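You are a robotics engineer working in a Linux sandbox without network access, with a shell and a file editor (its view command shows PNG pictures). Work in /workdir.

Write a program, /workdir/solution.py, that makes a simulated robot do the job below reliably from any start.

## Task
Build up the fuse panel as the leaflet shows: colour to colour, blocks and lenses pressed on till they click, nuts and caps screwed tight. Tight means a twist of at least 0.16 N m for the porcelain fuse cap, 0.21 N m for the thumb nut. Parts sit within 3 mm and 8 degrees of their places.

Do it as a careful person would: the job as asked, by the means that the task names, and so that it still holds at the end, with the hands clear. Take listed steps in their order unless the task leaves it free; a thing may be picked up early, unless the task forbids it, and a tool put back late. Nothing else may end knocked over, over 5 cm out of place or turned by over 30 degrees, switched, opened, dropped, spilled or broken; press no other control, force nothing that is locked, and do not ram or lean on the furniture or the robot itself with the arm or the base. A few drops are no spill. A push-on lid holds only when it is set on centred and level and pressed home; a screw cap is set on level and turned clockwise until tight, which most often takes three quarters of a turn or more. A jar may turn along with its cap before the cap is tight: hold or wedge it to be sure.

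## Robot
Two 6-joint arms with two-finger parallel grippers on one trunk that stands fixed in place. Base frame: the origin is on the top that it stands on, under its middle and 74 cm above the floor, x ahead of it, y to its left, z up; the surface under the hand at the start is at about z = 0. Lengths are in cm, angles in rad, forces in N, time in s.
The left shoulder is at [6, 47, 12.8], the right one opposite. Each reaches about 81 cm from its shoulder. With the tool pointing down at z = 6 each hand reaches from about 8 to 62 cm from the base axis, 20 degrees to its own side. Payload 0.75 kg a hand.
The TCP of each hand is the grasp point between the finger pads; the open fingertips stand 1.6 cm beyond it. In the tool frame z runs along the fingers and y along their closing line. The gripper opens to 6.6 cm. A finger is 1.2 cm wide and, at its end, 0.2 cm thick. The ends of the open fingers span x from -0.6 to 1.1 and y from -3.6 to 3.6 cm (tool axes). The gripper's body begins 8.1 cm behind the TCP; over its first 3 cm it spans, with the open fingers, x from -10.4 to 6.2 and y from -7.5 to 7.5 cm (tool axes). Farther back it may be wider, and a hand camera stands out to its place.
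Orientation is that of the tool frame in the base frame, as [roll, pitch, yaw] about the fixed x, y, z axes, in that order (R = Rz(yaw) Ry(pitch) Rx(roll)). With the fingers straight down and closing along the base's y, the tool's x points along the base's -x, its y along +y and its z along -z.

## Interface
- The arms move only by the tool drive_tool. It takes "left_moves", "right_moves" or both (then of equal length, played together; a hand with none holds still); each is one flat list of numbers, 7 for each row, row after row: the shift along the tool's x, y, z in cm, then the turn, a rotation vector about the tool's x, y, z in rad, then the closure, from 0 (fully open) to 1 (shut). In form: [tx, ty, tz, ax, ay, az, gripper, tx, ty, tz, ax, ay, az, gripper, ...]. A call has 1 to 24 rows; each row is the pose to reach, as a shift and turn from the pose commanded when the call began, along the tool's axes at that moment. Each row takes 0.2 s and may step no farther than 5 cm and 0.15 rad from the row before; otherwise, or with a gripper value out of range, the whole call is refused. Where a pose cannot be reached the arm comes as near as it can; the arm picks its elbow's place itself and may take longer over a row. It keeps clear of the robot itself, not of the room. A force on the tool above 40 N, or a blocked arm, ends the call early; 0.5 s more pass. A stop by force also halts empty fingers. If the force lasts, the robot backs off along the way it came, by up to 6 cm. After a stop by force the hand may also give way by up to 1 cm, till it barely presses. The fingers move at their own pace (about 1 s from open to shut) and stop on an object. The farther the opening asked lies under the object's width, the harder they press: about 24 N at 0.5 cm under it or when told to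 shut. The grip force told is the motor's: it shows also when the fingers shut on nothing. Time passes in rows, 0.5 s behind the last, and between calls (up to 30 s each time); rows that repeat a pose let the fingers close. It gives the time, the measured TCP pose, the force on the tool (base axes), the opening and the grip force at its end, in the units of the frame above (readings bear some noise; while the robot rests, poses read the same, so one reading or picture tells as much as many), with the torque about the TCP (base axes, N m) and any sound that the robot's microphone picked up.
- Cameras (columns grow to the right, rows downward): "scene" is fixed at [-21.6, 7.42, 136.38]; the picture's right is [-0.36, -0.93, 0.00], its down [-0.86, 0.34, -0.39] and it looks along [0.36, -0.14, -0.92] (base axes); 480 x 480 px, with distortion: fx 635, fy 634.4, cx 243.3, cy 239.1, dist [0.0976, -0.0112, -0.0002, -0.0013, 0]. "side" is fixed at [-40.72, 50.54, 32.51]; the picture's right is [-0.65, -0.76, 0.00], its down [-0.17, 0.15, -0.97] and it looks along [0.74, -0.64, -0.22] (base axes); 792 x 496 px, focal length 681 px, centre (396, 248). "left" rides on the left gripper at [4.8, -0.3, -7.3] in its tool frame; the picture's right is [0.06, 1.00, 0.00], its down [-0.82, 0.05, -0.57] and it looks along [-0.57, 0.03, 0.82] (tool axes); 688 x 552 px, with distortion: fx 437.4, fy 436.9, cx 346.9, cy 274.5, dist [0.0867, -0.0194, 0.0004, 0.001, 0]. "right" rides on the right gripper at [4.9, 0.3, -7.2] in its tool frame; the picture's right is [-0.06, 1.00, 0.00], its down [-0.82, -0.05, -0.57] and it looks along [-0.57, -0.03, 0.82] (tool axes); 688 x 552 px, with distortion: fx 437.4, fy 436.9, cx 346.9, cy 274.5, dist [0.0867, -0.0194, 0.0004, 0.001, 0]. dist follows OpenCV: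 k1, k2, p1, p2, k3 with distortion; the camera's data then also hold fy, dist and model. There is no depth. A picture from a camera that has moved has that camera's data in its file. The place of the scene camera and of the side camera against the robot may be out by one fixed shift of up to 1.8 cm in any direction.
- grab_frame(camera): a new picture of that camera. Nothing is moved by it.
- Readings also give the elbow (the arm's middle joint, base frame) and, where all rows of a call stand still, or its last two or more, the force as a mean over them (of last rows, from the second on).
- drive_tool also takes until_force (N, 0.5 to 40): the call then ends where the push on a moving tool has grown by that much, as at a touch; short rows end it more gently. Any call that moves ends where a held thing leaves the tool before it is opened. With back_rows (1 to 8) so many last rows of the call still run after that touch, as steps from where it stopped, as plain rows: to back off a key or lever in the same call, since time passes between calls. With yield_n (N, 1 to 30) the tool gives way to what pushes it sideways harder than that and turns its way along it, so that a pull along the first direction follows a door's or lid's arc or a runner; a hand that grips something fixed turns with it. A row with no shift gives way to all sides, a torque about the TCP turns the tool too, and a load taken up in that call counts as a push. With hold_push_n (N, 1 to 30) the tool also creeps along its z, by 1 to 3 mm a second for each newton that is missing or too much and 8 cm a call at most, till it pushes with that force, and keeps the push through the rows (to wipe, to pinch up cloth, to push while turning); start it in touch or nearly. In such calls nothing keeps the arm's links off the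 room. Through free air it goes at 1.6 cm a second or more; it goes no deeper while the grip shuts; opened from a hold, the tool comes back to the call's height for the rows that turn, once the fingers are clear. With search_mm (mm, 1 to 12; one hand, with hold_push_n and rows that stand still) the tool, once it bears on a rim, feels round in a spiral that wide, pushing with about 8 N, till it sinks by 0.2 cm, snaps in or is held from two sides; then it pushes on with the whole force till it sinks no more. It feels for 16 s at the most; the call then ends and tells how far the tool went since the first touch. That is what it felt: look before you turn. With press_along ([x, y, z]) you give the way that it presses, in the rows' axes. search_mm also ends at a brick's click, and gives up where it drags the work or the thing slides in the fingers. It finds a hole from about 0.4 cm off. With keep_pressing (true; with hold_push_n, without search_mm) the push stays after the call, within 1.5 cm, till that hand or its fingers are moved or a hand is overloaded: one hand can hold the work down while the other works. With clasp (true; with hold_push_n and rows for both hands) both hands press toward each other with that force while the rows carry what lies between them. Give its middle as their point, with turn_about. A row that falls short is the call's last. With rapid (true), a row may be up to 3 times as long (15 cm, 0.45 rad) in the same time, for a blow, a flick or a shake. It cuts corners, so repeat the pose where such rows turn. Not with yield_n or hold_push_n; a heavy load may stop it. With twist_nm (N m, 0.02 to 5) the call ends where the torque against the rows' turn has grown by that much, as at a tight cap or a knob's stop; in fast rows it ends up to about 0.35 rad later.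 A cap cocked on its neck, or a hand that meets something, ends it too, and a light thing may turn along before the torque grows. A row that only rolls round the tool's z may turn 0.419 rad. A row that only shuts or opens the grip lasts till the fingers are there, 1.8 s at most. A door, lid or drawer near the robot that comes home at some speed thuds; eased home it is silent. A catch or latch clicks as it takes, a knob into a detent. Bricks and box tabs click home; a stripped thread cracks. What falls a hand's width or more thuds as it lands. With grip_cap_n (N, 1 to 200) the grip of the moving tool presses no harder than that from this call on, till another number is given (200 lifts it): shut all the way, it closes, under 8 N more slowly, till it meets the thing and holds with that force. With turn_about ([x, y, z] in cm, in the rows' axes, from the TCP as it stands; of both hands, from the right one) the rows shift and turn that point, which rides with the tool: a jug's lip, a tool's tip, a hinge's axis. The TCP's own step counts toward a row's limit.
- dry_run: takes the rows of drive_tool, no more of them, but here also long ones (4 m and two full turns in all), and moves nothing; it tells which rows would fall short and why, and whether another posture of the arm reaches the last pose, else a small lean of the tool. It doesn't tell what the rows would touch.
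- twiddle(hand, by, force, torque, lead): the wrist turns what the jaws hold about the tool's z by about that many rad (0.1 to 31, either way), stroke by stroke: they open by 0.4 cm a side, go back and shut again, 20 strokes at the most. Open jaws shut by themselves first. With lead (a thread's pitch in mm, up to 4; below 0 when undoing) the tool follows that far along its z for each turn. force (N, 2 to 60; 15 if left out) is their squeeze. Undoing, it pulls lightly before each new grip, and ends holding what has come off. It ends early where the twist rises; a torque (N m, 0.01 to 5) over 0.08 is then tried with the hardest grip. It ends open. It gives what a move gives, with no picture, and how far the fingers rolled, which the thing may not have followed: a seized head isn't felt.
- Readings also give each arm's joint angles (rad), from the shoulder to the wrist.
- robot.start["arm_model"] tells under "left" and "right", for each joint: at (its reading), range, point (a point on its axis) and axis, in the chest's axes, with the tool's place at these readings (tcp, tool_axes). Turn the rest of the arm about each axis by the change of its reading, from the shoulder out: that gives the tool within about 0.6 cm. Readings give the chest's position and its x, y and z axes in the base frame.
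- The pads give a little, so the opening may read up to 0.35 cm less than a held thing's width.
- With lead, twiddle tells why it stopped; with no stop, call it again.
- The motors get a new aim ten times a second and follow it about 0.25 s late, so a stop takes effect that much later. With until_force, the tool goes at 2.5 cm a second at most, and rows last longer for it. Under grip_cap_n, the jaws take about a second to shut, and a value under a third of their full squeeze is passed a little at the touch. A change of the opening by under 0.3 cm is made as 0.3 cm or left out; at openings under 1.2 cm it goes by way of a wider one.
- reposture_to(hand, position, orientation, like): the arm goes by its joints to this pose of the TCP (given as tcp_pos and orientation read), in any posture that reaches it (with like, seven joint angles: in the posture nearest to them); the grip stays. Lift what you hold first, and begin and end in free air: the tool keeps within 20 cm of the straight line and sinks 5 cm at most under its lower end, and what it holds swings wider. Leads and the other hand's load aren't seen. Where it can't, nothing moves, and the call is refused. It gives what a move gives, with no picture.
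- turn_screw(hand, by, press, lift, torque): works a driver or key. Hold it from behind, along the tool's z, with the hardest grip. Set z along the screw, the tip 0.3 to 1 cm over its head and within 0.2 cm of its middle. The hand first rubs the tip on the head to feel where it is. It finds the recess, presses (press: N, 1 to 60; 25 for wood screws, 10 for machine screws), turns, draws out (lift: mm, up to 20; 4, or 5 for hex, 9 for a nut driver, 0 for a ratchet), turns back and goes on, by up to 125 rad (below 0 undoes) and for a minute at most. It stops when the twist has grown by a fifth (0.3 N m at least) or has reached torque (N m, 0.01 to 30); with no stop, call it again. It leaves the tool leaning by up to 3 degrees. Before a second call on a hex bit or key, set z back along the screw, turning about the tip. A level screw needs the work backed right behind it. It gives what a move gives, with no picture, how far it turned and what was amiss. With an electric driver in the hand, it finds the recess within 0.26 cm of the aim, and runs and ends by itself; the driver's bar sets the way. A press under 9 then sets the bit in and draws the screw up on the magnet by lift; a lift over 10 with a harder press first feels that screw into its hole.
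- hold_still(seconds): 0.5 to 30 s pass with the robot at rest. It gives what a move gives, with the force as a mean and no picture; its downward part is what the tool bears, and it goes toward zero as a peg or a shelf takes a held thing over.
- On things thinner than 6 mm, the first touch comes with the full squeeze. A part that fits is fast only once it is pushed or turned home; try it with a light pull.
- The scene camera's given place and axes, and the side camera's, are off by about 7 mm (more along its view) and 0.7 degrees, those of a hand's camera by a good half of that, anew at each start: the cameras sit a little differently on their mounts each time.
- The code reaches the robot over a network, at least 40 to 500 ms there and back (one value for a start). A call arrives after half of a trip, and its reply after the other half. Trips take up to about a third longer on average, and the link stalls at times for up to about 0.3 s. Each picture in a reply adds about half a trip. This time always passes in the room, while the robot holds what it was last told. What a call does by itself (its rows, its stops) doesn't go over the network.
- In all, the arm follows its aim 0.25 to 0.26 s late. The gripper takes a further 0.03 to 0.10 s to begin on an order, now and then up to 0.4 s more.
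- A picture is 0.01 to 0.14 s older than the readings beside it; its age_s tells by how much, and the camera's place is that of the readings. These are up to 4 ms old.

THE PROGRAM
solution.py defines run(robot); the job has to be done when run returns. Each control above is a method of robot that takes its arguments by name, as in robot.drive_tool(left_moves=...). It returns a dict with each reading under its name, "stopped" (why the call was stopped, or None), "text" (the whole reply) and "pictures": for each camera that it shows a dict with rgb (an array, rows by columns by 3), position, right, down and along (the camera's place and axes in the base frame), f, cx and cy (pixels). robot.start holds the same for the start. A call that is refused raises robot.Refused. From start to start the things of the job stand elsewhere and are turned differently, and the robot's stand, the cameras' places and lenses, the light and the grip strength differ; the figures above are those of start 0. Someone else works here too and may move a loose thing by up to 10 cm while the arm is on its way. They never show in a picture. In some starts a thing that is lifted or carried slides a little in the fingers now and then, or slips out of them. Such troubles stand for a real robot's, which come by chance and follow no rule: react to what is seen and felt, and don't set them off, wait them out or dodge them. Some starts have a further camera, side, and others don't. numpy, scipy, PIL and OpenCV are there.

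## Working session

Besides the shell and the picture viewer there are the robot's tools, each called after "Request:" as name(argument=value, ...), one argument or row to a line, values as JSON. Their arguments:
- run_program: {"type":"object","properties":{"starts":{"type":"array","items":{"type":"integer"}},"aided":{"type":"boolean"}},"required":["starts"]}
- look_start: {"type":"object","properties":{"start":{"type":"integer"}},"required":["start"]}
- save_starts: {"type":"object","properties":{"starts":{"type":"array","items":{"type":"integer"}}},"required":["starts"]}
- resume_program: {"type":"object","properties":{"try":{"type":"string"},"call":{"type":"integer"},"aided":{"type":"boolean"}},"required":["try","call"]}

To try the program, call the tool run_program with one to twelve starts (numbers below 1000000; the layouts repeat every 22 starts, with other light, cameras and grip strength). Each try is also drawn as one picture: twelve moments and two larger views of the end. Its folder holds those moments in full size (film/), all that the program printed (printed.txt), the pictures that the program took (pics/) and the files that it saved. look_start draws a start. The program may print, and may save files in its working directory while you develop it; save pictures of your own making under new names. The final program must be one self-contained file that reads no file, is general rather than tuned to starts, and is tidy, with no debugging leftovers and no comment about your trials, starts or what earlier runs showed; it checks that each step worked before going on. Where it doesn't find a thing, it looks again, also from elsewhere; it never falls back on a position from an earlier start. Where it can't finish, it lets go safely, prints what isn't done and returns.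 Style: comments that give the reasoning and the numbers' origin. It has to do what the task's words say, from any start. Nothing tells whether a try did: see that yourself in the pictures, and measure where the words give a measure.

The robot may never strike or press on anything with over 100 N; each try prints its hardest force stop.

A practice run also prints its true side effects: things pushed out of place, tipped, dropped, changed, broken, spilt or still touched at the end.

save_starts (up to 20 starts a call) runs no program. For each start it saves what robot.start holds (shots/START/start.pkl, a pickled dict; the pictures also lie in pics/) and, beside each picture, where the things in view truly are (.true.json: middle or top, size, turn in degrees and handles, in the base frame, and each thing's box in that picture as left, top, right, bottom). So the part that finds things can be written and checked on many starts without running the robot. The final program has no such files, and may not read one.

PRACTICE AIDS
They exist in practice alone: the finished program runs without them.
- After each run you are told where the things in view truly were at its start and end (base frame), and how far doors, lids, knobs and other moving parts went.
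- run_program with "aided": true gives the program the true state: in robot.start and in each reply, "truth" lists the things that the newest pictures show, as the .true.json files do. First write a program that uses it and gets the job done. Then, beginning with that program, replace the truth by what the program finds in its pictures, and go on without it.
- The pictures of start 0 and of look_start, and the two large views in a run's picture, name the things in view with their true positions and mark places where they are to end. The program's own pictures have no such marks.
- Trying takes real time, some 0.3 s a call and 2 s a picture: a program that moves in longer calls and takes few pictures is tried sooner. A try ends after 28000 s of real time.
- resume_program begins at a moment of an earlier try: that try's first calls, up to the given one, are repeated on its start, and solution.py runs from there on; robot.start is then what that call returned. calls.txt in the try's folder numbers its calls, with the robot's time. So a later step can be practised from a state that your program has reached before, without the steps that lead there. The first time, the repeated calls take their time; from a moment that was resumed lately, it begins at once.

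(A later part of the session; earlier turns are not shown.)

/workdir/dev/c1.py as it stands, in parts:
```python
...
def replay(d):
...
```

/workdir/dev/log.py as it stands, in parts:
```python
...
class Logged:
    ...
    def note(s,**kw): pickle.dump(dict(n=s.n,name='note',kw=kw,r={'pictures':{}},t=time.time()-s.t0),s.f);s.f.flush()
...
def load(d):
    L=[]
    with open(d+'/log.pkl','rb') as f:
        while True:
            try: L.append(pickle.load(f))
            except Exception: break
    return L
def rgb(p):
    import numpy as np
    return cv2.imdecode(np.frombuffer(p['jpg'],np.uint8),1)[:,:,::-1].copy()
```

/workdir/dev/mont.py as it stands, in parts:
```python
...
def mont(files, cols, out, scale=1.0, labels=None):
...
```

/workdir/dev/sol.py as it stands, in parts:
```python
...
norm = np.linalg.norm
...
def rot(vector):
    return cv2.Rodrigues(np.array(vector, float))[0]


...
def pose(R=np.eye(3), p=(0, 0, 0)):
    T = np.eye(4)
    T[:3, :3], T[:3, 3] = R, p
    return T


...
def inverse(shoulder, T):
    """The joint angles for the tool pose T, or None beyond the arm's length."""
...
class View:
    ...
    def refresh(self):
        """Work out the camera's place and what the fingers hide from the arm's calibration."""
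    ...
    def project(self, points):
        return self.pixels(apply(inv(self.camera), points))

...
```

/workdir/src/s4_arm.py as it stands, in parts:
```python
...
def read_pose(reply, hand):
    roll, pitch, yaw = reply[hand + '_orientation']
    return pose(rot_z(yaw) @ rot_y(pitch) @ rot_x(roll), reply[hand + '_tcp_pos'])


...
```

Request:
run_program(
  starts=[0,1,3,6,9,11,12,16],
  aided=true,
)

```text
start 0: the program ran to its end; ended at 318 s after 179 calls; force stops 0; side effects: none; picture: runs/005_start0/film.png
truly, at the start (base frame, cm): fuse panel middle [28.4, -14.6, 3.0], turned -94.0 degrees; cover plate middle [44.7, -15.5, 0.9], turned -89.0 degrees; green gauge ring middle [12.7, 20.1, 0.9], turned 85.0 degrees; green fuse cartridge middle [50.2, 10.4, 2.4], turned 116.0 degrees; red gauge ring middle [32.1, 8.2, 0.9], turned 140.0 degrees; red fuse cartridge middle [25.9, 13.7, 2.4], turned 26.0 degrees; blue gauge ring middle [16.9, -9.1, 0.9], turned -59.0 degrees; blue fuse cartridge middle [33.5, 14.5, 2.4], turned -45.0 degrees; blue terminal block middle [35.5, -41.7, 0.8], turned -34.0 degrees; green terminal block middle [15.8, -26.2, 0.8], turned -56.0 degrees; thumb nut middle [41.6, -51.7, 0.8], turned 23.0 degrees; thumb nut middle [16.9, -34.9, 0.8], turned -18.0 degrees; lamp lens middle [16.2, -15.9, 1.1], turned -72.0 degrees; lamp lens middle [34.5, -34.4, 1.1], turned 15.0 degrees; lamp lens middle [56.2, -42.9, 1.1], turned -95.0 degrees; porcelain fuse cap middle [30.8, 20.7, 2.1], turned -132.0 degrees
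truly, at the end (base frame, cm): fuse panel middle [28.4, -14.6, 3.0], turned -94.0 degrees; cover plate middle [44.7, -15.5, 0.9], turned -89.0 degrees; green gauge ring middle [12.7, 20.1, 0.9], turned 85.0 degrees; green fuse cartridge middle [50.2, 10.4, 2.4], turned 116.0 degrees; red gauge ring middle [32.1, 8.2, 0.9], turned 140.0 degrees; red fuse cartridge middle [25.9, 13.7, 2.4], turned 26.0 degrees; blue gauge ring middle [16.9, -9.1, 0.9], turned -59.0 degrees; blue fuse cartridge middle [33.5, 14.5, 2.4], turned -45.0 degrees; blue terminal block middle [35.5, -41.7, 0.8], turned -34.0 degrees; green terminal block middle [15.8, -26.2, 0.8], turned -56.0 degrees; thumb nut middle [41.6, -51.7, 0.8], turned 23.0 degrees; thumb nut middle [16.9, -34.9, 0.8], turned -18.0 degrees; lamp lens middle [16.2, -15.9, 1.1], turned -72.0 degrees; lamp lens middle [34.5, -34.4, 1.1], turned 15.0 degrees; lamp lens middle [56.2, -42.9, 1.1], turned -95.0 degrees; porcelain fuse cap middle [30.8, 20.7, 2.1], turned -132.0 degrees
right q 0.85 439; right q 0.84 581; right q 0.83 453; right q 0.80 353; right q 0.82 361; right q 0.79 463; right q 0.86 372; right q 0.83 280; right q 0.59 354; right q 0.83 404; right q 0.80 398; right q 0.81 415; 
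 right 11 fing 0.87 [ 0.36 -0.57  0.41  1.88 -2.75  3.84] [ 4.6   0.34 -7.86] 0.68 [-1.  -2.9 -0.1]
settle [ 0.3 -0.3 -1.1 -0.2] [ 0.4 -0.3  0.1 -0.2] [0.  1.3 0.1 0.3] [-0.7 -0.7  0.8 -0.3]
settle [ 0.6 -0.5  0.6  0.5] [0.3 1.3 3.  0. ] [ 0.4 -0.9  0.1 -0. ] [ 0.4 -0.4 -0.4  0. ]
settle [-3.2 -0.2 -2.2  0.1] [ 1.8 -2.   0.2  0.1] [ 1.9 -2.1  0.7 -0.1] [ 0.9  0.4  1.8 -0. ]
settle [-2.2 -1.5 -1.1  0.3] [ 0.6  0.   1.4 -0.2] [ 0.5  0.4  1.1 -0.2] [ 0.6  0.5  1.2 -0.2]
settle [ 2.2  2.6 -1.8 -0.1] [ 0.  -1.1  0.4  0.4] [-0.  -1.1  0.3  0.4] [ 0.4  0.5  0.3 -0.3]
settle [-1.1 -1.6  1.   0.4] [ 0.3 -0.   2.4 -0.1] [ 0.3 -0.   2.4 -0.1] [ 0.3 -0.   2.4 -0.1]
no view (52, 6)
no view (36, -6)
left q 0.78 232; left q 0.82 383; left q 0.83 451; left q 0.83 386; left q 0.86 311; left q 0.84 288; left q 0.84 384; left q 0.84 214; left q 0.85 239; left q 0.82 369; left q 0.82 245; left q 0.81 262; 
 left 12 fing 0.87 [ 0.53 -1.    0.5  -1.56  0.06  2.44] [ 4.93 -0.37 -7.22] 1.08 [-0.2  2.3  1. ]

start 1: the program ran to its end; ended at 336 s after 171 calls; force stops 0; side effects: none; picture: runs/005_start1/film.png
truly, at the start (base frame, cm): fuse panel middle [14.9, -18.2, 3.0], turned 168.0 degrees; cover plate middle [42.7, -14.5, 0.9], turned -97.0 degrees; green gauge ring middle [11.4, -1.8, 0.9], turned 113.0 degrees; green fuse cartridge middle [6.9, 6.1, 2.4], turned 37.0 degrees; red gauge ring middle [22.2, 10.5, 0.9], turned -142.0 degrees; red fuse cartridge middle [14.4, 25.4, 2.4], turned 61.0 degrees; blue gauge ring middle [37.1, 13.2, 0.9], turned -171.0 degrees; blue fuse cartridge middle [37.4, 4.8, 2.4], turned 146.0 degrees; blue terminal block middle [52.1, -42.2, 0.8], turned 157.0 degrees; green terminal block middle [43.0, -34.2,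 0.8], turned -142.0 degrees; thumb nut middle [30.9, -3.1, 0.8], turned 170.0 degrees; thumb nut middle [26.7, -44.7, 0.8], turned 105.0 degrees; lamp lens middle [31.5, -53.9, 1.1], turned -55.0 degrees; lamp lens middle [49.7, -32.9, 1.1], turned 27.0 degrees; lamp lens middle [29.5, -38.7, 1.1], turned 117.0 degrees; porcelain fuse cap middle [30.0, 19.2, 2.1], turned -175.0 degrees
truly, at the end (base frame, cm): fuse panel middle [14.9, -18.2, 3.0], turned 168.0 degrees; cover plate middle [42.7, -14.5, 0.9], turned -97.0 degrees; green gauge ring middle [11.4, -1.8, 0.9], turned 113.0 degrees; green fuse cartridge middle [6.9, 6.1, 2.4], turned 37.0 degrees; red gauge ring middle [22.2, 10.5, 0.9], turned -142.0 degrees; red fuse cartridge middle [14.4, 25.4, 2.4], turned 61.0 degrees; blue gauge ring middle [37.1, 13.2, 0.9], turned -171.0 degrees; blue fuse cartridge middle [37.4, 4.8, 2.4], turned 146.0 degrees; blue terminal block middle [52.1, -42.2, 0.8], turned 157.0 degrees; green terminal block middle [43.0, -34.2, 0.8], turned -142.0 degrees; thumb nut middle [30.9, -3.1, 0.8], turned 170.0 degrees; thumb nut middle [26.7, -44.7, 0.8], turned 105.0 degrees; lamp lens middle [31.5, -53.9, 1.1], turned -55.0 degrees; lamp lens middle [49.7, -32.9, 1.1], turned 27.0 degrees; lamp lens middle [29.5, -38.7, 1.1], turned 117.0 degrees; porcelain fuse cap middle [30.0, 19.2, 2.1], turned -175.0 degrees
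right q 0.82 479; right q 0.79 486; right q 0.79 378; right q 0.74 364; right q 0.80 411; right q 0.83 444; right q 0.81 517; right q 0.77 484; right q 0.81 346; right q 0.78 429; right q 0.81 362; right q 0.78 382; 
 right 12 fing 0.86 [-1.4  -0.8   0.46  3.5  -0.06  1.17] [ 4.77  0.28 -7.47] 1.17 [ 7.1  4.8 -0. ]
settle [ 0.5 -2.8  1.4 -0.2] [ 1.5 -1.1  0.5 -0.3] [ 0.5  0.1  0.4 -0. ] [-0.6  1.1  0.4  0.2]
settle [-0.3  0.3 -1.6  0. ] [ 0.2  0.7 -0.3  0.1] [0.6 0.1 0.1 0.1] [0.6 0.2 0.3 0.1]
settle [ 0.1 -1.3  2.4  0.6] [-0.7  1.6  0.8 -0.5] [ 0.  -0.   0.8 -0. ] [ 0.  -0.   0.8 -0. ]
settle [-1.6  2.8 -2.5  0.4] [-0.8  0.6  1.4 -0.5] [ 0.5 -1.7  1.2 -0.2] [ 0.2 -0.1  1.5 -0. ]
settle [ 0.6 -0.9  1.4 -0.1] [ 1.  -0.2  3.  -0.1] [0.2 0.  2.  0.4] [ 0.7 -0.1  1.9 -0.1]
settle [ 0.5 -1.2 -0.9 -0.1] [0.3 2.  0.5 0.1] [-0.1  0.1  1.2  0. ] [-0.1  0.1  1.2  0. ]
no view (52, 6)
no view (36, -6)
left q 0.83 267; left q 0.85 285; left q 0.82 334; left q 0.82 177; left q 0.84 313; left q 0.81 201; left q 0.85 204; left q 0.85 269; left q 0.84 288; left q 0.83 393; left q 0.80 343; left q 0.82 246; 
 left 12 fing 0.85 [ 0.24 -0.3   0.22 -0.9  -0.66  1.7 ] [ 4.28 -0.08 -6.95] 0.72 [-0.7 -3.   2.3]

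start 3: the program ran to its end; ended at 273 s after 168 calls; force stops 0; side effects: none; picture: runs/005_start3/film.png
truly, at the start (base frame, cm): fuse panel middle [16.0, -12.3, 3.0], turned -91.0 degrees; cover plate middle [36.4, -9.9, 0.9], turned 88.0 degrees; green gauge ring middle [20.5, 11.7, 0.9], turned -138.0 degrees; green fuse cartridge middle [27.3, 26.9, 2.4], turned -142.0 degrees; red gauge ring middle [40.1, 30.3, 0.9], turned 71.0 degrees; red fuse cartridge middle [36.5, 18.9, 2.4], turned 115.0 degrees; blue gauge ring middle [50.2, 15.9, 0.9], turned 104.0 degrees; blue fuse cartridge middle [12.8, 14.1, 2.4], turned -172.0 degrees; blue terminal block middle [24.5, -45.0, 0.8], turned -88.0 degrees; green terminal block middle [31.4, -34.3, 0.8], turned 30.0 degrees; thumb nut middle [37.5, -42.7, 0.8], turned -37.0 degrees; thumb nut middle [22.5, -38.1, 0.8], turned -89.0 degrees; lamp lens middle [26.1, -32.6, 1.1], turned 111.0 degrees; lamp lens middle [47.5, -32.1, 1.1], turned -162.0 degrees; lamp lens middle [47.0, -38.9, 1.1], turned 157.0 degrees; porcelain fuse cap middle [29.0, 8.6, 2.1], turned -85.0 degrees
truly, at the end (base frame, cm): fuse panel middle [16.0, -12.3, 3.0], turned -91.0 degrees; cover plate middle [36.4, -9.9, 0.9], turned 88.0 degrees; green gauge ring middle [20.5, 11.7, 0.9], turned -138.0 degrees; green fuse cartridge middle [27.3, 26.9, 2.4], turned -142.0 degrees; red gauge ring middle [40.1, 30.3, 0.9], turned 71.0 degrees; red fuse cartridge middle [36.5, 18.9, 2.4], turned 115.0 degrees; blue gauge ring middle [50.2, 15.9, 0.9], turned 104.0 degrees; blue fuse cartridge middle [12.8, 14.1, 2.4], turned -172.0 degrees; blue terminal block middle [24.5, -45.0, 0.8], turned -88.0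 degrees; green terminal block middle [31.4, -34.3, 0.8], turned 30.0 degrees; thumb nut middle [37.5, -42.7, 0.8], turned -37.0 degrees; thumb nut middle [22.5, -38.1, 0.8], turned -89.0 degrees; lamp lens middle [26.1, -32.6, 1.1], turned 111.0 degrees; lamp lens middle [47.5, -32.1, 1.1], turned -162.0 degrees; lamp lens middle [47.0, -38.9, 1.1], turned 157.0 degrees; porcelain fuse cap middle [29.0, 8.6, 2.1], turned -85.0 degrees
right q 0.82 409; right q 0.74 419; right q 0.76 303; right q 0.78 356; right q 0.78 406; right q 0.80 384; right q 0.80 445; right q 0.79 452; right q 0.78 501; right q 0.73 553; right q 0.80 342; right q 0.80 356; 
 right 12 fing 0.86 [-0.26  0.08  0.42  0.96 -0.84 -2.92] [ 5.43 -0.04 -7.06] 0.99 [ 0.4 -6.8  0.3]
settle [ 1.3 -1.  -1.   0.1] [0.  0.5 0.9 0.1] [-0.8  0.3  0.9 -0.1] [-0.8  0.3  1.  -0.2]
settle [-0.9 -0.7  0.6 -0.1] [-0.1  0.7  2.1 -0.2] [0.6 1.  3.3 0.2] [-0.1 -0.1  4.8 -0.3]
settle [-1.7  0.  -4.5 -0.1] [ 1.6 -0.1  0.5  0.3] [ 0.  -0.8  2.1  0.1] [-0.5 -0.6  2.2  0. ]
settle [ 3.3  0.6  1.3 -0. ] [-1.8 -0.1  1.3  0.1] [-0.6 -1.   0.8 -0.4] [ 0.4 -0.6  0.4 -0.3]
settle [-1.2  1.6 -1.8  0. ] [-0.9 -0.7  0.5  0. ] [ 0.4 -1.9 -0.  -0.2] [0.9 0.8 0.2 0.2]
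no view (52, 6)
no view (36, -6)
left q 0.81 246; left q 0.81 255; left q 0.82 256; left q 0.82 272; left q 0.79 288; left q 0.83 244; left q 0.81 321; left q 0.81 218; left q 0.80 341; left q 0.79 399; left q 0.82 315; left q 0.77 307; 
 left 12 fing 0.86 [ 0.76 -0.51  0.25 -1.63  0.52  0.95] [ 4.88 -0.13 -7.46] 0.65 [0.3 1.4 0.8]

start 6: the program ran to its end; ended at 325 s after 171 calls; force stops 0; side effects: none; picture: runs/005_start6/film.png
truly, at the start (base frame, cm): fuse panel middle [23.4, -10.8, 3.0], turned -91.0 degrees; cover plate middle [39.5, -10.0, 0.9], turned -90.0 degrees; green gauge ring middle [27.6, 21.7, 0.9], turned 156.0 degrees; green fuse cartridge middle [31.5, 6.9, 2.4], turned 167.0 degrees; red gauge ring middle [11.7, 4.5, 0.9], turned -15.0 degrees; red fuse cartridge middle [10.1, -4.8, 2.4], turned -109.0 degrees; blue gauge ring middle [14.5, 20.6, 0.9], turned -63.0 degrees; blue fuse cartridge middle [47.1, 15.8, 2.4], turned -33.0 degrees; blue terminal block middle [39.2, -29.0, 0.8], turned 24.0 degrees; green terminal block middle [31.8, -41.8, 0.8], turned -13.0 degrees; thumb nut middle [39.6, -40.0, 0.8], turned 9.0 degrees; thumb nut middle [19.1, -29.2, 0.8], turned 145.0 degrees; lamp lens middle [39.2, -45.0, 1.1], turned -165.0 degrees; lamp lens middle [12.2, -31.3, 1.1], turned 141.0 degrees; lamp lens middle [2.6, -12.3, 1.1], turned 73.0 degrees; porcelain fuse cap middle [26.0, 14.4, 2.1], turned 112.0 degrees
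truly, at the end (base frame, cm): fuse panel middle [23.4, -10.8, 3.0], turned -91.0 degrees; cover plate middle [39.5, -10.0, 0.9], turned -90.0 degrees; green gauge ring middle [27.6, 21.7, 0.9], turned 156.0 degrees; green fuse cartridge middle [31.5, 6.9, 2.4], turned 167.0 degrees; red gauge ring middle [11.7, 4.5, 0.9], turned -15.0 degrees; red fuse cartridge middle [10.1, -4.8, 2.4], turned -109.0 degrees; blue gauge ring middle [14.5, 20.6, 0.9], turned -63.0 degrees; blue fuse cartridge middle [47.1, 15.8, 2.4], turned -33.0 degrees; blue terminal block middle [39.2, -29.0, 0.8], turned 24.0 degrees; green terminal block middle [31.8, -41.8, 0.8], turned -13.0 degrees; thumb nut middle [39.6, -40.0, 0.8], turned 9.0 degrees; thumb nut middle [19.1, -29.2, 0.8], turned 145.0 degrees; lamp lens middle [39.2, -45.0, 1.1], turned -165.0 degrees; lamp lens middle [12.2, -31.3, 1.1], turned 141.0 degrees; lamp lens middle [2.6, -12.3, 1.1], turned 73.0 degrees; porcelain fuse cap middle [26.0, 14.4, 2.1], turned 112.0 degrees
right q 0.83 459; right q 0.83 427; right q 0.83 366; right q 0.81 375; right q 0.82 458; right q 0.84 320; right q 0.85 433; right q 0.80 480; right q 0.83 422; right q 0.83 313; right q 0.80 545; right q 0.83 468; 
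 right 12 fing 0.87 [ 0.2   0.07  0.06 -1.16  0.06  3.63] [ 4.93  0.06 -7.39] 1.12 [ 8.1 -2.5 -0.1]
settle [-0.5 -1.3 -2.3  0.6] [-0.1 -0.6  0.4 -0.3] [ 0.5  0.9  1.7 -0.4] [ 0.   0.7  1.8 -0. ]
settle [-0.9 -0.7  0.8  0.1] [ 0.2  1.5  1.8 -0.2] [ 0.1 -0.6  2.4  0.1] [ 0.4  0.2  2.4 -0.2]
settle [-0.9 -1.  -0.2 -0.2] [0.8 0.4 1.  0.5] [ 0.9 -0.1  1.2  0.1] [-0.6  0.7  1.6  0.5]
settle [0.6 2.2 0.5 0.4] [ 0.4  0.4  2.1 -0.1] [ 0.2  0.3  2.6 -0.3] [-0.6 -1.3 -0.8  0.1]
settle [-1.  -1.1 -0.2  0. ] [ 0.2  0.4  1.4 -0.1] [ 1.5  0.2  1.4 -0. ] [ 0.4 -0.4  1.6  0. ]
settle [-0.2  0.7 -0.3  0.1] [0.9 0.7 1.4 0. ] [0.4 0.1 1.4 0.1] [0.4 0.2 1.5 0.1]
no view (52, 24)
no view (52, 6)
no view (36, -6)
left q 0.83 419; left q 0.82 396; left q 0.85 318; left q 0.83 474; left q 0.84 378; left q 0.86 293; left q 0.85 414; left q 0.85 270; left q 0.82 377; left q 0.82 287; left q 0.85 223; left q 0.83 307; 
 left 12 fing 0.86 [-0.67  0.95 -0.63  2.67  0.52  1.64] [ 4.63 -0.37 -7.97] 0.53 [0.3 0.2 0. ]

start 9: the program ran to its end; ended at 279 s after 160 calls; force stops 0; side effects: none; picture: runs/005_start9/film.png
truly, at the start (base frame, cm): fuse panel middle [19.7, -24.3, 3.0], turned 171.0 degrees; cover plate middle [44.5, -25.2, 0.9], turned -90.0 degrees; green gauge ring middle [54.8, 2.3, 0.9], turned 172.0 degrees; green fuse cartridge middle [9.4, -11.5, 2.4], turned -176.0 degrees; red gauge ring middle [36.8, -0.3, 0.9], turned -44.0 degrees; red fuse cartridge middle [19.7, 6.9, 2.4], turned 85.0 degrees; blue gauge ring middle [36.2, -6.5, 0.9], turned 116.0 degrees; blue fuse cartridge middle [25.5, 2.2, 2.4], turned 38.0 degrees; blue terminal block middle [45.4, -54.8, 0.8], turned -88.0 degrees; green terminal block middle [20.7, -38.8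, 0.8], turned 164.0 degrees; thumb nut middle [40.0, -44.1, 0.8], turned 125.0 degrees; thumb nut middle [31.6, -49.3, 0.8], turned 101.0 degrees; lamp lens middle [47.0, -44.1, 1.1], turned 12.0 degrees; lamp lens middle [18.1, -53.7, 1.1], turned 10.0 degrees; lamp lens middle [23.7, -48.3, 1.1], turned 71.0 degrees; porcelain fuse cap middle [12.6, -1.6, 2.1], turned 128.0 degrees
truly, at the end (base frame, cm): fuse panel middle [19.7, -24.3, 3.0], turned 171.0 degrees; cover plate middle [44.5, -25.2, 0.9], turned -90.0 degrees; green gauge ring middle [54.8, 2.3, 0.9], turned 172.0 degrees; green fuse cartridge middle [9.4, -11.5, 2.4], turned -176.0 degrees; red gauge ring middle [36.9, -0.3, 0.9], turned -45.0 degrees; red fuse cartridge middle [19.7, 6.9, 2.4], turned 85.0 degrees; blue gauge ring middle [36.2, -6.5, 0.9], turned 116.0 degrees; blue fuse cartridge middle [25.5, 2.2, 2.4], turned 38.0 degrees; blue terminal block middle [45.4, -54.8, 0.8], turned -88.0 degrees; green terminal block middle [20.7, -38.8, 0.8], turned 164.0 degrees; thumb nut middle [40.0, -44.1, 0.8], turned 125.0 degrees; thumb nut middle [31.6, -49.3, 0.8], turned 101.0 degrees; lamp lens middle [47.0, -44.1, 1.1], turned 12.0 degrees; lamp lens middle [18.1, -53.7, 1.1], turned 10.0 degrees; lamp lens middle [23.7, -48.3, 1.1], turned 71.0 degrees; porcelain fuse cap middle [12.6, -1.6, 2.1], turned 128.0 degrees
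right q 0.80 449; right q 0.79 517; right q 0.78 430; right q 0.73 398; right q 0.76 496; right q 0.71 443; right q 0.66 562; right q 0.81 430; right q 0.77 431; right q 0.76 489; right q 0.82 364; right q 0.82 430; 
 right 12 fing 0.86 [-0.83 -0.13 -0.06  2.08 -0.53 -1.37] [ 4.75  0.12 -7.65] 0.72 [-3.9  0.4  0.5]
settle [-0.3  0.4 -0.   0.2] [ 0.8 -0.4  1.1 -0.3] [ 0.  -1.   1.6 -0. ] [-0.5 -0.1  1.9 -0.1]
settle [-1.5  1.7  0.5  0.2] [ 0.9  0.8  2.1 -0.3] [-0.3 -0.6  2.4  0.2] [-0.2 -0.4  2.5 -0. ]
settle [ 2.5 -1.1  0.  -0.1] [ 0.1 -0.2  0.6  0.3] [ 0.1 -0.2  0.6  0.3] [ 0.1 -0.2  0.6  0.3]
settle [-0.7  0.4  0.1  0.5] [-0.1  0.4  1.4 -0.6] [ 0.1  0.6  2.1 -0.6] [ 0.5 -0.5  2.2 -0.4]
settle [0.5 2.  0.2 0.5] [ 1.   0.2  1.3 -0. ] [0.9 0.3 1.7 0.1] [-1.  -0.6  2.4  0.3]
settle [-1.9 -0.2  0.6  0.2] [ 0.5 -0.1  1.3 -0.2] [-0.4  1.5  2.5  0.3] [ 0.8 -0.6  0.1 -0.2]
no view (52, 6)
no view (36, -6)
left q 0.80 212; left q 0.81 304; left q 0.80 236; left q 0.77 144; left q 0.80 214; left q 0.82 241; left q 0.79 255; left q 0.80 250; left q 0.83 281; left q 0.78 310; left q 0.82 250; left q 0.80 266; 
 left 12 fing 0.86 [ 0.72 -0.01  0.27 -1.25  0.67  3.36] [ 5.04 -0.04 -7.18] 0.76 [ 0.9 -0.5  0.7]

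start 11: the program ran to its end; ended at 296 s after 182 calls; force stops 0; side effects: none; picture: runs/005_start11/film.png
truly, at the start (base frame, cm): fuse panel middle [27.3, -14.7, 3.0], turned -89.0 degrees; cover plate middle [43.6, -13.0, 0.9], turned -92.0 degrees; green gauge ring middle [34.0, 10.1, 0.9], turned -27.0 degrees; green fuse cartridge middle [28.5, 15.2, 2.4], turned -169.0 degrees; red gauge ring middle [59.3, 11.4, 0.9], turned -137.0 degrees; red fuse cartridge middle [31.5, 20.8, 2.4], turned 78.0 degrees; blue gauge ring middle [51.1, 14.3, 0.9], turned -59.0 degrees; blue fuse cartridge middle [43.1, 23.7, 1.0], turned 5.0 degrees; blue terminal block middle [47.8, -45.9, 0.8], turned -114.0 degrees; green terminal block middle [41.3, -45.7, 0.8], turned 177.0 degrees; thumb nut middle [28.6, -33.8, 0.8], turned -100.0 degrees; thumb nut middle [36.4, -36.8, 0.8], turned -168.0 degrees; lamp lens middle [11.5, -13.9, 1.1], turned -149.0 degrees; lamp lens middle [41.2, -36.6, 1.1], turned -40.0 degrees; lamp lens middle [30.4, -40.1, 1.1], turned -140.0 degrees; porcelain fuse cap middle [4.7, 14.5, 2.1], turned 5.0 degrees
truly, at the end (base frame, cm): fuse panel middle [27.3, -14.7, 3.0], turned -89.0 degrees; cover plate middle [43.6, -13.0, 0.9], turned -92.0 degrees; green gauge ring middle [34.0, 10.1, 0.9], turned -27.0 degrees; green fuse cartridge middle [28.5, 15.2, 2.4], turned -169.0 degrees; red gauge ring middle [59.3, 11.4, 0.9], turned -137.0 degrees; red fuse cartridge middle [31.5, 20.8, 2.4], turned 78.0 degrees; blue gauge ring middle [51.1, 14.3, 0.9], turned -59.0 degrees; blue fuse cartridge middle [43.1, 23.7, 1.0], turned 5.0 degrees; blue terminal block middle [47.8, -45.9, 0.8], turned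 -114.0 degrees; green terminal block middle [41.3, -45.7, 0.8], turned 177.0 degrees; thumb nut middle [28.6, -33.8, 0.8], turned -100.0 degrees; thumb nut middle [36.4, -36.8, 0.8], turned -168.0 degrees; lamp lens middle [11.5, -13.9, 1.1], turned -149.0 degrees; lamp lens middle [41.2, -36.6, 1.1], turned -40.0 degrees; lamp lens middle [30.4, -40.1, 1.1], turned -140.0 degrees; porcelain fuse cap middle [4.7, 14.5, 2.1], turned 5.0 degrees
right q 0.84 415; right q 0.82 366; right q 0.82 429; right q 0.85 428; right q 0.82 400; right q 0.84 467; right q 0.86 298; right q 0.86 444; right q 0.82 485; right q 0.85 412; right q 0.85 423; right q 0.79 595; 
 right 12 fing 0.85 [ 0.33 -0.04  0.21 -0.84 -0.44  1.76] [ 4.62  0.19 -7.28] 0.9 [ 4.2 -0.4 -0. ]
settle [-0.   2.1 -0.6 -0.2] [-0.2  1.   1.5  0.4] [ 0.5 -0.6  2.8 -0.2] [-0.2 -0.1 -0.8  0. ]
settle [-0.2  1.5 -0.8 -0. ] [0.4 0.4 0.3 0.1] [0.  0.2 1.1 0.1] [0.  0.2 1.1 0.1]
settle [ 0.  -2.4  0.9 -0.1] [ 0.5  0.3  1.5 -0. ] [0.4 1.2 1.4 0.1] [-0.8  0.1  1.3  0.1]
settle [ 2.1  0.8 -3.  -0.1] [-2.3 -1.5  0.4 -0.3] [-0.4 -0.9  1.7  0.1] [ 0.4  0.4  1.9 -0.4]
settle [ 0.2  0.1 -1.2  0.4] [ 0.1  0.3  0.2 -0.6] [ 0.  -0.9  0.9 -0.3] [ 0.   0.1  1.1 -0. ]
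settle [-0.7  1.8 -0.2 -0. ] [-0.7  1.2  0.5  0.1] [ 0.6 -1.1  1.1  0.2] [ 0.4 -0.7  1.3 -0. ]
no view (52, 6)
no view (36, -6)
left q 0.84 225; left q 0.83 310; left q 0.85 298; left q 0.86 277; left q 0.83 248; left q 0.84 232; left q 0.86 373; left q 0.87 274; left q 0.86 275; left q 0.86 355; left q 0.85 375; left q 0.83 370; 
 left 12 fing 0.85 [ 0.33  0.78 -0.19  1.45  1.75 -0.81] [ 5.15 -0.22 -7.99] 0.8 [ 0.7 -0.7  0.7]

start 12: the program ran to its end; ended at 308 s after 157 calls; force stops 0; side effects: none; picture: runs/005_start12/film.png
truly, at the start (base frame, cm): fuse panel middle [22.2, -27.2, 3.0], turned 6.0 degrees; cover plate middle [44.5, -15.0, 0.9], turned -90.0 degrees; green gauge ring middle [23.8, 12.0, 0.9], turned -111.0 degrees; green fuse cartridge middle [49.8, 15.9, 2.4], turned 137.0 degrees; red gauge ring middle [32.5, 6.6, 0.9], turned 143.0 degrees; red fuse cartridge middle [27.1, 27.0, 2.4], turned 4.0 degrees; blue gauge ring middle [35.6, 23.7, 0.9], turned -128.0 degrees; blue fuse cartridge middle [27.4, -2.7, 2.4], turned -175.0 degrees; blue terminal block middle [46.7, -41.9, 0.8], turned 148.0 degrees; green terminal block middle [35.1, -52.3, 0.8], turned -133.0 degrees; thumb nut middle [18.0, -39.2, 0.8], turned -19.0 degrees; thumb nut middle [26.8, -42.9, 0.8], turned -146.0 degrees; lamp lens middle [25.6, -14.6, 1.1], turned -88.0 degrees; lamp lens middle [49.6, -35.3, 1.1], turned -169.0 degrees; lamp lens middle [21.7, -44.6, 1.1], turned -38.0 degrees; porcelain fuse cap middle [49.8, 2.4, 2.1], turned -176.0 degrees
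truly, at the end (base frame, cm): fuse panel middle [22.2, -27.2, 3.0], turned 6.0 degrees; cover plate middle [44.5, -15.0, 0.9], turned -90.0 degrees; green gauge ring middle [23.8, 12.0, 0.9], turned -111.0 degrees; green fuse cartridge middle [49.8, 15.9, 2.4], turned 137.0 degrees; red gauge ring middle [32.5, 6.6, 0.9], turned 143.0 degrees; red fuse cartridge middle [27.1, 27.0, 2.4], turned 4.0 degrees; blue gauge ring middle [35.6, 23.7, 0.9], turned -128.0 degrees; blue fuse cartridge middle [27.4, -2.7, 2.4], turned -175.0 degrees; blue terminal block middle [46.7, -41.9, 0.8], turned 148.0 degrees; green terminal block middle [35.1, -52.3, 0.8], turned -133.0 degrees; thumb nut middle [18.0, -39.2, 0.8], turned -19.0 degrees; thumb nut middle [26.8, -42.9, 0.8], turned -146.0 degrees; lamp lens middle [25.6, -14.6, 1.1], turned -88.0 degrees; lamp lens middle [49.6, -35.3, 1.1], turned -169.0 degrees; lamp lens middle [21.7, -44.6, 1.1], turned -38.0 degrees; porcelain fuse cap middle [49.8, 2.4, 2.1], turned -176.0 degrees
right q 0.82 373; right q 0.82 442; right q 0.82 500; right q 0.82 530; right q 0.80 419; right q 0.84 487; right q 0.78 409; right q 0.80 433; right q 0.83 345; right q 0.82 286; right q 0.84 367; right q 0.83 471; 
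 right 12 fing 0.87 [-0.35  0.14  0.11 -0.54  0.81 -0.08] [ 4.8   0.04 -7.15] 0.81 [ 2.1  4.3 -0.7]
settle [-1.2  0.6 -1.4 -0.2] [-0.1  0.2 -0.8 -0.1] [-0.1  0.2 -0.8 -0.1] [-0.1  0.2 -0.8 -0.1]
settle [-2.5  0.   0.5  0.2] [ 1.3  1.7  1.6 -0.3] [ 2.3  1.2  1.2 -0.2] [ 0.  -0.9 -0.3 -0.3]
settle [-0.6  2.4  0.2  0.2] [-0.4  0.5  2.3  0.1] [ 0.   0.2  2.4 -0. ] [ 0.   0.2  2.4 -0. ]
settle [ 0.5 -1.7  0.9 -0.2] [0.7 0.8 1.8 0.5] [0.7 0.9 2.  0.4] [-0.1  0.1  2.   0.2]
settle [-0.8  0.5 -0.5 -0. ] [ 1.  -0.4  0.8 -0.8] [ 0.   0.5  0.9 -0.2] [ 0.2  0.3  0.9 -0. ]
no view (52, 6)
no view (36, -6)
left q 0.81 298; left q 0.83 291; left q 0.79 243; left q 0.84 272; left q 0.82 256; left q 0.80 235; left q 0.77 163; left q 0.80 220; left q 0.84 259; left q 0.79 201; left q 0.83 283; left q 0.86 226; 
 left 12 fing 0.86 [ 0.47  0.04 -0.12 -2.22 -0.24 -1.68] [ 4.9  -0.88 -7.  ] 0.56 [ 0.3 -1.8  0.4]

start 16: the program ran to its end; ended at 326 s after 169 calls; force stops 0; side effects: none; picture: runs/005_start16/film.png
truly, at the start (base frame, cm): fuse panel middle [15.5, -19.0, 3.0], turned -1.0 degrees; cover plate middle [39.5, -10.0, 0.9], turned -90.0 degrees; green gauge ring middle [16.7, 16.4, 0.9], turned -59.0 degrees; green fuse cartridge middle [3.1, 19.8, 2.4], turned -70.0 degrees; red gauge ring middle [28.9, 24.4, 0.9], turned 80.0 degrees; red fuse cartridge middle [10.0, 16.7, 2.4], turned 72.0 degrees; blue gauge ring middle [19.1, 5.6, 0.9], turned -62.0 degrees; blue fuse cartridge middle [23.8, 15.9, 2.4], turned 169.0 degrees; blue terminal block middle [2.2, -33.0, 0.8], turned 59.0 degrees; green terminal block middle [25.1, -43.0, 0.8], turned -140.0 degrees; thumb nut middle [36.4, -29.7, 0.8], turned -77.0 degrees; thumb nut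 middle [36.9, -35.3, 0.8], turned 84.0 degrees; lamp lens middle [44.4, -33.5, 1.1], turned 147.0 degrees; lamp lens middle [26.7, -37.0, 1.1], turned -47.0 degrees; lamp lens middle [13.6, -32.6, 1.1], turned -50.0 degrees; porcelain fuse cap middle [16.7, -2.5, 2.1], turned 178.0 degrees
truly, at the end (base frame, cm): fuse panel middle [15.5, -19.0, 3.0], turned -1.0 degrees; cover plate middle [39.5, -10.0, 0.9], turned -90.0 degrees; green gauge ring middle [16.7, 16.4, 0.9], turned -59.0 degrees; green fuse cartridge middle [3.1, 19.8, 2.4], turned -70.0 degrees; red gauge ring middle [28.9, 24.4, 0.9], turned 80.0 degrees; red fuse cartridge middle [10.0, 16.7, 2.4], turned 72.0 degrees; blue gauge ring middle [19.1, 5.6, 0.9], turned -62.0 degrees; blue fuse cartridge middle [23.8, 15.9, 2.4], turned 169.0 degrees; blue terminal block middle [2.2, -33.0, 0.8], turned 59.0 degrees; green terminal block middle [25.1, -43.0, 0.8], turned -140.0 degrees; thumb nut middle [36.4, -29.7, 0.8], turned -77.0 degrees; thumb nut middle [36.9, -35.3, 0.8], turned 84.0 degrees; lamp lens middle [44.4, -33.5, 1.1], turned 147.0 degrees; lamp lens middle [20.5, -29.5, 1.1], turned -41.0 degrees; lamp lens middle [13.6, -32.6, 1.1], turned -50.0 degrees; porcelain fuse cap middle [16.7, -2.5, 2.1], turned 178.0 degrees
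right q 0.83 417; right q 0.83 406; right q 0.83 258; right q 0.85 366; right q 0.81 396; right q 0.83 270; right q 0.83 301; right q 0.83 436; right q 0.83 267; right q 0.84 522; right q 0.84 292; right q 0.82 461; 
 right 12 fing 0.87 [-0.26  0.24 -0.27 -3.    2.02  2.38] [ 4.59 -0.05 -6.95] 1.24 [ 7.1 -5.3 -0.8]
settle [ 1.3  1.   0.6 -0.2] [ 0.5  1.1  3.1 -0.2] [ 1.3 -0.9  1.9 -0.4] [-1.3 -1.2  0.8  0.1]
settle [-1.1 -0.1 -0.6  0.2] [ 0.5  0.9  0.5 -0.2] [-0.  -0.7  0.9  0.1] [0.6 0.5 1.6 0.2]
settle [-0.3  1.8 -1.1 -0.3] [-0.3  0.5  0.3 -0.1] [-0.  -0.8  0.9  0.3] [-1.1  1.1  1.8  0.2]
settle [ 0.8 -0.9  0.3 -0.2] [ 0.4 -0.1  1.4  0.1] [-0.5  1.1  2.2  0.1] [-0.3  0.   0.2 -0.2]
settle [-0.1 -0.2 -0.   0.3] [-0.1 -0.2 -0.   0.3] [-0.1 -0.2 -0.   0.3] [-0.1 -0.2 -0.   0.3]
settle [ 0.3  1.   0.9 -0.1] [ 0.8  1.   2.7 -0.1] [ 0.7 -1.4  0.1 -0.1] [-0.8 -1.1 -0.4  0.5]
no view (52, 6)
no view (36, -6)
left q 0.84 373; left q 0.84 237; left q 0.81 248; left q 0.84 339; left q 0.84 275; left q 0.85 395; left q 0.85 238; left q 0.82 314; left q 0.86 485; left q 0.85 427; left q 0.87 415; left q 0.86 270; 
 left 12 fing 0.87 [ 0.81  0.76 -0.54 -1.15  1.45 -0.16] [ 4.82 -0.77 -7.19] 0.74 [ 1.8 -0.8  0.6]
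```

```bash
cd /workdir/dev; cat > c3.py <<'E'
from c1 import *
np.set_printoptions(precision=1,suppress=True,linewidth=200)
# reconstruct the commanded pose exactly by chaining rows; show lag and motion per joint in the settle phase
for st in (0,12):
    L=load(f'../runs/005_start{st}');S=np.array([6,-47,12.8]);T=read_pose(L[0]['r'],'right');on=False;prev=None;n=0
    for e in L[1:]:
        if e['name']=='note' and e['kw'].get('kind')=='calibration': on=e['kw']['hand']=='right'
        if e['name']=='note' and e['kw'].get('kind')=='close': on=False
        if e['name']=='drive_tool' and 'right_moves' in e['kw']:
            m=np.reshape(e['kw']['right_moves'],(-1,7));T=T@pose(rot(m[-1,3:6]),m[-1,:3])
            qc=inverse(S,T);q=inverse(S,read_pose(e['r'],'right'))
            if on and n<22:
                n+=1;print(len(m),'t %.1f'%e['r']['clock'],'dcmd',(qc-prev[0])*1000,'dq',(q-prev[1])*1000,'lag',(qc-q)*1000)
            prev=qc,q
    print()
E
python3 c3.py
```

```text
20 t 88.5 dcmd [ 133.8  153.8 -205.3  -88.6   98.5 2504.4] dq [ 123.8  129.8 -181.4  -87.6   94.  2487.6] lag [  2.    8.4 -18.5  12.1   2.2   2.4]
9 t 91.0 dcmd [ 45.9  86.4  31.8 -30.7 -88.  916.2] dq [ 45.5  93.8   8.6 -28.4 -82.7 917.8] lag [ 2.4  1.   4.6  9.8 -3.1  0.8]
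1 t 91.9 dcmd [ 0.   0.   0.  -2.2  0.5  3.5] dq [ 0.7  2.2  0.8 -1.1 -1.3  1.1] lag [ 1.8 -1.2  3.9  8.7 -1.4  3.3]
1 t 92.8 dcmd [ 0.   0.   0.  -2.6  0.2  3.6] dq [-0.3 -0.5  0.7 -5.1  5.   9.1] lag [ 2.1 -0.7  3.2 11.2 -6.2 -2.3]
1 t 93.7 dcmd [ -0.   -0.   -0.    5.2  -5.7 -14.6] dq [  0.1   1.3   0.5   1.7 -11.4 -10. ] lag [ 2.  -2.   2.7 14.7 -0.5 -6.8]
1 t 94.7 dcmd [ 0.   0.   0.   1.3  4.7 14.2] dq [ 0.8  0.4  0.  -0.3  6.5  5.7] lag [ 1.2 -2.3  2.7 16.3 -2.4  1.7]
5 t 96.7 dcmd [  10.3 -113.2  178.9    9.   -65.3    6.6] dq [   8.  -117.7  180.3   15.1  -68.7   11. ] lag [ 3.5  2.2  1.4 10.3  1.1 -2.7]
1 t 97.6 dcmd [  0.    0.    0.   -4.1   5.3 -15.7] dq [ 0.4  4.8  1.6 -6.9  3.8 -5.1] lag [  3.1  -2.6  -0.2  13.1   2.6 -13.3]
1 t 98.5 dcmd [  0.2 -14.8 -21.9   2.4   5.8   0.2] dq [  1.3   1.1 -12.2   3.6   9.6  -0.4] lag [  2.  -18.5  -9.9  11.8  -1.1 -12.7]
1 t 99.5 dcmd [ 0.   0.   0.  -6.   7.4 15.3] dq [ 0.2  0.4 -2.2 -2.1  5.3  1.8] lag [  1.9 -18.9  -7.7   7.9   0.9   0.9]
1 t 100.4 dcmd [ 0.   0.   0.  -2.9  3.3  0.2] dq [-0.2 -0.1 -0.4 -2.7  4.8  0.7] lag [  2.  -18.9  -7.3   7.7  -0.5   0.4]
6 t 102.6 dcmd [-146.3 -158.7  260.3    9.1  -87.9 -153.4] dq [-145.6 -176.   242.     7.4  -83.  -148.4] lag [ 1.3 -1.6 11.   9.4 -5.4 -4.6]
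1 t 103.5 dcmd [20.9  0.1  7.8 -5.7 -2.9 25.3] dq [17.3  0.1  9.  -6.1 -7.1 20.1] lag [ 4.9 -1.6  9.9  9.8 -1.2  0.5]
1 t 104.6 dcmd [-11.2  -0.1 -17.8   0.5   4.3 -14.1] dq [-0.4  3.  -2.1  2.   3.  -3.3] lag [ -6.   -4.8  -5.8   8.4   0.1 -10.2]
1 t 105.5 dcmd [ -7.3 -15.9  18.1  -1.3   1.   -5.8] dq [-5.2 -2.9  7.6 -2.7 -5.3 -3.9] lag [ -8.  -17.7   4.7   9.8   6.4 -12.2]
1 t 106.4 dcmd [-0.  -0.  -0.  -3.9 -8.6 16. ] dq [-0.2 -1.  -0.6  0.   1.5 -0.2] lag [ -7.8 -16.8   5.2   5.9  -3.7   4. ]
5 t 108.4 dcmd [ 104.8  120.2 -144.7    4.5   44.1   94.9] dq [  93.2  109.7 -159.8   -4.1   47.   100.6] lag [ 3.7 -6.3 20.3 14.4 -6.5 -1.6]
1 t 109.3 dcmd [ -0.  -20.3   9.8   5.5  -2.8 -21. ] dq [ -0.7   0.    8.8   9.9  -0.4 -13.7] lag [  4.4 -26.6  21.4  10.   -9.   -8.9]
1 t 110.2 dcmd [-0.  -0.  -0.  -2.6 -1.7 12.3] dq [ 1.5 -1.6  1.2 -4.7 -0.1  3.4] lag [  2.9 -25.   20.2  12.  -10.6   0. ]
1 t 111.2 dcmd [-0.  -0.  -0.  -3.2 -3.2  4.5] dq [ 0.1 -0.3  0.8 -0.  -0.5  0.1] lag [  2.8 -24.8  19.4   8.8 -13.3   4.4]
1 t 112.1 dcmd [-0.  -0.  -0.  -1.2 -3.9  4.5] dq [ -0.2  -5.2   7.6  -0.1 -10.7   7.2] lag [  3.  -19.5  11.8   7.7  -6.5   1.8]
6 t 114.3 dcmd [-174.1 -162.4  236.8    3.1  -54.8 -181.3] dq [-164.5 -190.4  242.     3.4  -55.7 -171.5] lag [-6.7  8.4  6.6  7.4 -5.5 -8. ]

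16 t 94.4 dcmd [ -14.1  150.2  257.7   79.4 -275.4 1563.1] dq [ -11.2  132.7  254.    77.6 -269.6 1553.7] lag [ -3.2   7.9  11.8   6.4 -13.2   3. ]
1 t 95.4 dcmd [  0.   -0.    0.    7.3   6.8 -14.7] dq [-0.4  2.3  0.3  6.7  1.8 -2.7] lag [-2.8  5.6 11.5  7.  -8.2 -9. ]
4 t 97.6 dcmd [ 72.1  31.7 -29.1 -13.4 -10.8  85.5] dq [ 63.3  35.6 -33.7 -12.9  -8.5  75.6] lag [  6.    1.8  16.1   6.5 -10.5   0.9]
1 t 98.7 dcmd [  3.6 -21.9   4.7   4.6   6.3 -16.7] dq [  1.8  -8.   13.3   6.5  -2.  -10.4] lag [  7.9 -12.1   7.6   4.6  -2.2  -5.3]
1 t 99.8 dcmd [  2.   16.  -18.   -4.4   3.8  14.1] dq [ 6.1 -0.2 -1.3 -3.6  4.1  8.8] lag [ 3.8  4.1 -9.1  3.7 -2.5 -0.1]
1 t 100.8 dcmd [-11.    2.5  -7.3   4.5  -0.2 -14.1] dq [ -1.6   4.9 -11.3   1.1   3.   -4.1] lag [ -5.6   1.7  -5.1   7.2  -5.7 -10. ]
1 t 101.9 dcmd [-0.  -0.   0.  -7.9  6.7 18.5] dq [-2.5  2.5 -2.8 -0.9  0.9  0.9] lag [-3.1 -0.8 -2.3  0.1  0.1  7.5]
5 t 104.3 dcmd [-47.4  72.5 -64.1   6.2   1.2 -57. ] dq [-52.   66.7 -73.4   2.3   8.5 -46.1] lag [ 1.5  5.   6.9  4.1 -7.2 -3.4]
1 t 105.3 dcmd [-0.   0.  -0.  12.7 -6.2 -9.8] dq [  1.3   4.2   2.7   6.3 -11.3  -4.8] lag [ 0.2  0.7  4.3 10.4 -2.2 -8.5]
1 t 106.4 dcmd [-0.   0.  -0.   3.3 -0.3 -2.7] dq [ 0.2 -0.3  0.8  2.6 -0.9 -3.1] lag [ 0.1  1.1  3.5 11.2 -1.6 -8.1]
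5 t 108.8 dcmd [-66.3  45.2 -54.6 -13.6  13.7 -61.3] dq [-64.8  43.8 -58.3  -3.1  13.5 -65. ] lag [-1.5  2.4  7.2  0.7 -1.4 -4.4]
1 t 109.8 dcmd [ 0.  -0.   0.  -9.2  8.1 21. ] dq [-0.6  0.   3.6 -8.9  2.9 15.5] lag [-0.9  2.4  3.6  0.4  3.9  1.2]
1 t 110.9 dcmd [ -0.    0.   -0.    5.3  -9.6 -15.2] dq [-0.3  0.1  0.6  0.1 -0.7 -3.3] lag [ -0.6   2.3   3.    5.6  -5.  -10.7]
1 t 112.0 dcmd [-0.   0.  -0.   1.3 -5.5 -6.9] dq [-0.3  0.1 -0.   1.2 -5.6 -3.9] lag [ -0.3   2.2   3.    5.8  -4.9 -13.7]
6 t 114.6 dcmd [ 115.  -270.   287.1   -0.3  -12.8  116.1] dq [ 101.9 -274.2  283.4    2.2  -14.5   96.8] lag [12.8  6.3  6.7  3.3 -3.2  5.5]
1 t 115.6 dcmd [  0.   -0.    0.    6.5   5.6 -15.8] dq [  4.2   3.9   1.3   5.5   0.3 -12.5] lag [8.6 2.5 5.4 4.3 2.2 2.3]
1 t 116.7 dcmd [ -0.    0.   -0.  -10.2  -6.5  21. ] dq [ 1.2  1.4 -0.6 -9.4  0.6 17.7] lag [ 7.4  1.1  6.   3.5 -5.   5.5]
1 t 117.7 dcmd [-0.   0.  -0.   2.8 -1.9  2. ] dq [ 1.2  0.  -0.  -0.1 -0.   3.2] lag [ 6.2  1.1  6.   6.4 -6.9  4.3]
1 t 118.8 dcmd [-0.   0.  -0.   0.2 -1.9  2. ] dq [ 1.   0.2  2.1  0.1 -5.2  3. ] lag [ 5.2  0.9  3.9  6.5 -3.6  3.3]
12 t 122.6 dcmd [-703.8  502.1 -616.4    7.5  126.3  236.7] dq [-695.6  497.8 -621.7   20.   134.   234.5] lag [ -2.9   5.1   9.2  -6.1 -11.3   5.6]
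```

```bash
cd /workdir/dev; cat > data.py <<'E'
from c1 import *
def session(st,run='005'):
    L,A,V=replay(f'../runs/{run}_start{st}');P=None;truth=None
    for e in L:
        k=e['kw']
        if e['name']=='note' and k.get('kind')=='calibration':
            a=A[k['hand']];a.offset,a.flex,a.mount,a.calibrated=k['offset'],k['flex'],k['mount'],True;P=k['P']
        if e['name']=='note' and k.get('kind')=='truth': truth=k['truth']
    for v in V: v.refresh()
    return A,V,P,truth
def crop(v,c,half=3.2,out=330):
    uv=v.project(np.array(c));r=half*v.f/norm(np.array(c)-v.camera[:3,3]);s=out/(2*r)
    M=np.array([[s,0,out/2-s*uv[0]],[0,s,out/2-s*uv[1]]]);return cv2.warpAffine(v.rgb[:,:,::-1],M,(out,out),flags=cv2.INTER_CUBIC),M
E
cat > c4.py <<'E'
from data import *
G={}
for st in (0,11,6):
    A,V,P,T=session(st)
    for v in V:
        if v.note.get('kind')=='close':
            t=v.note['part'];k=t['name'].split()[-1];G.setdefault(k,[]).append(crop(v,t['centre'],max(t['size'])*.72,270)[0])
print({k:len(g) for k,g in G.items()})
mont(sum([G[k][:6] for k in('ring','nut','lens','block')],[]),6,'../v/m1.png')
mont(sum([G[k][:12] for k in('cartridge','cap')],[]),6,'../v/m2.png')
E
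python3 c4.py
```

```text
{'block': 10, 'nut': 8, 'lens': 10, 'ring': 12, 'cartridge': 12, 'cap': 4}
```

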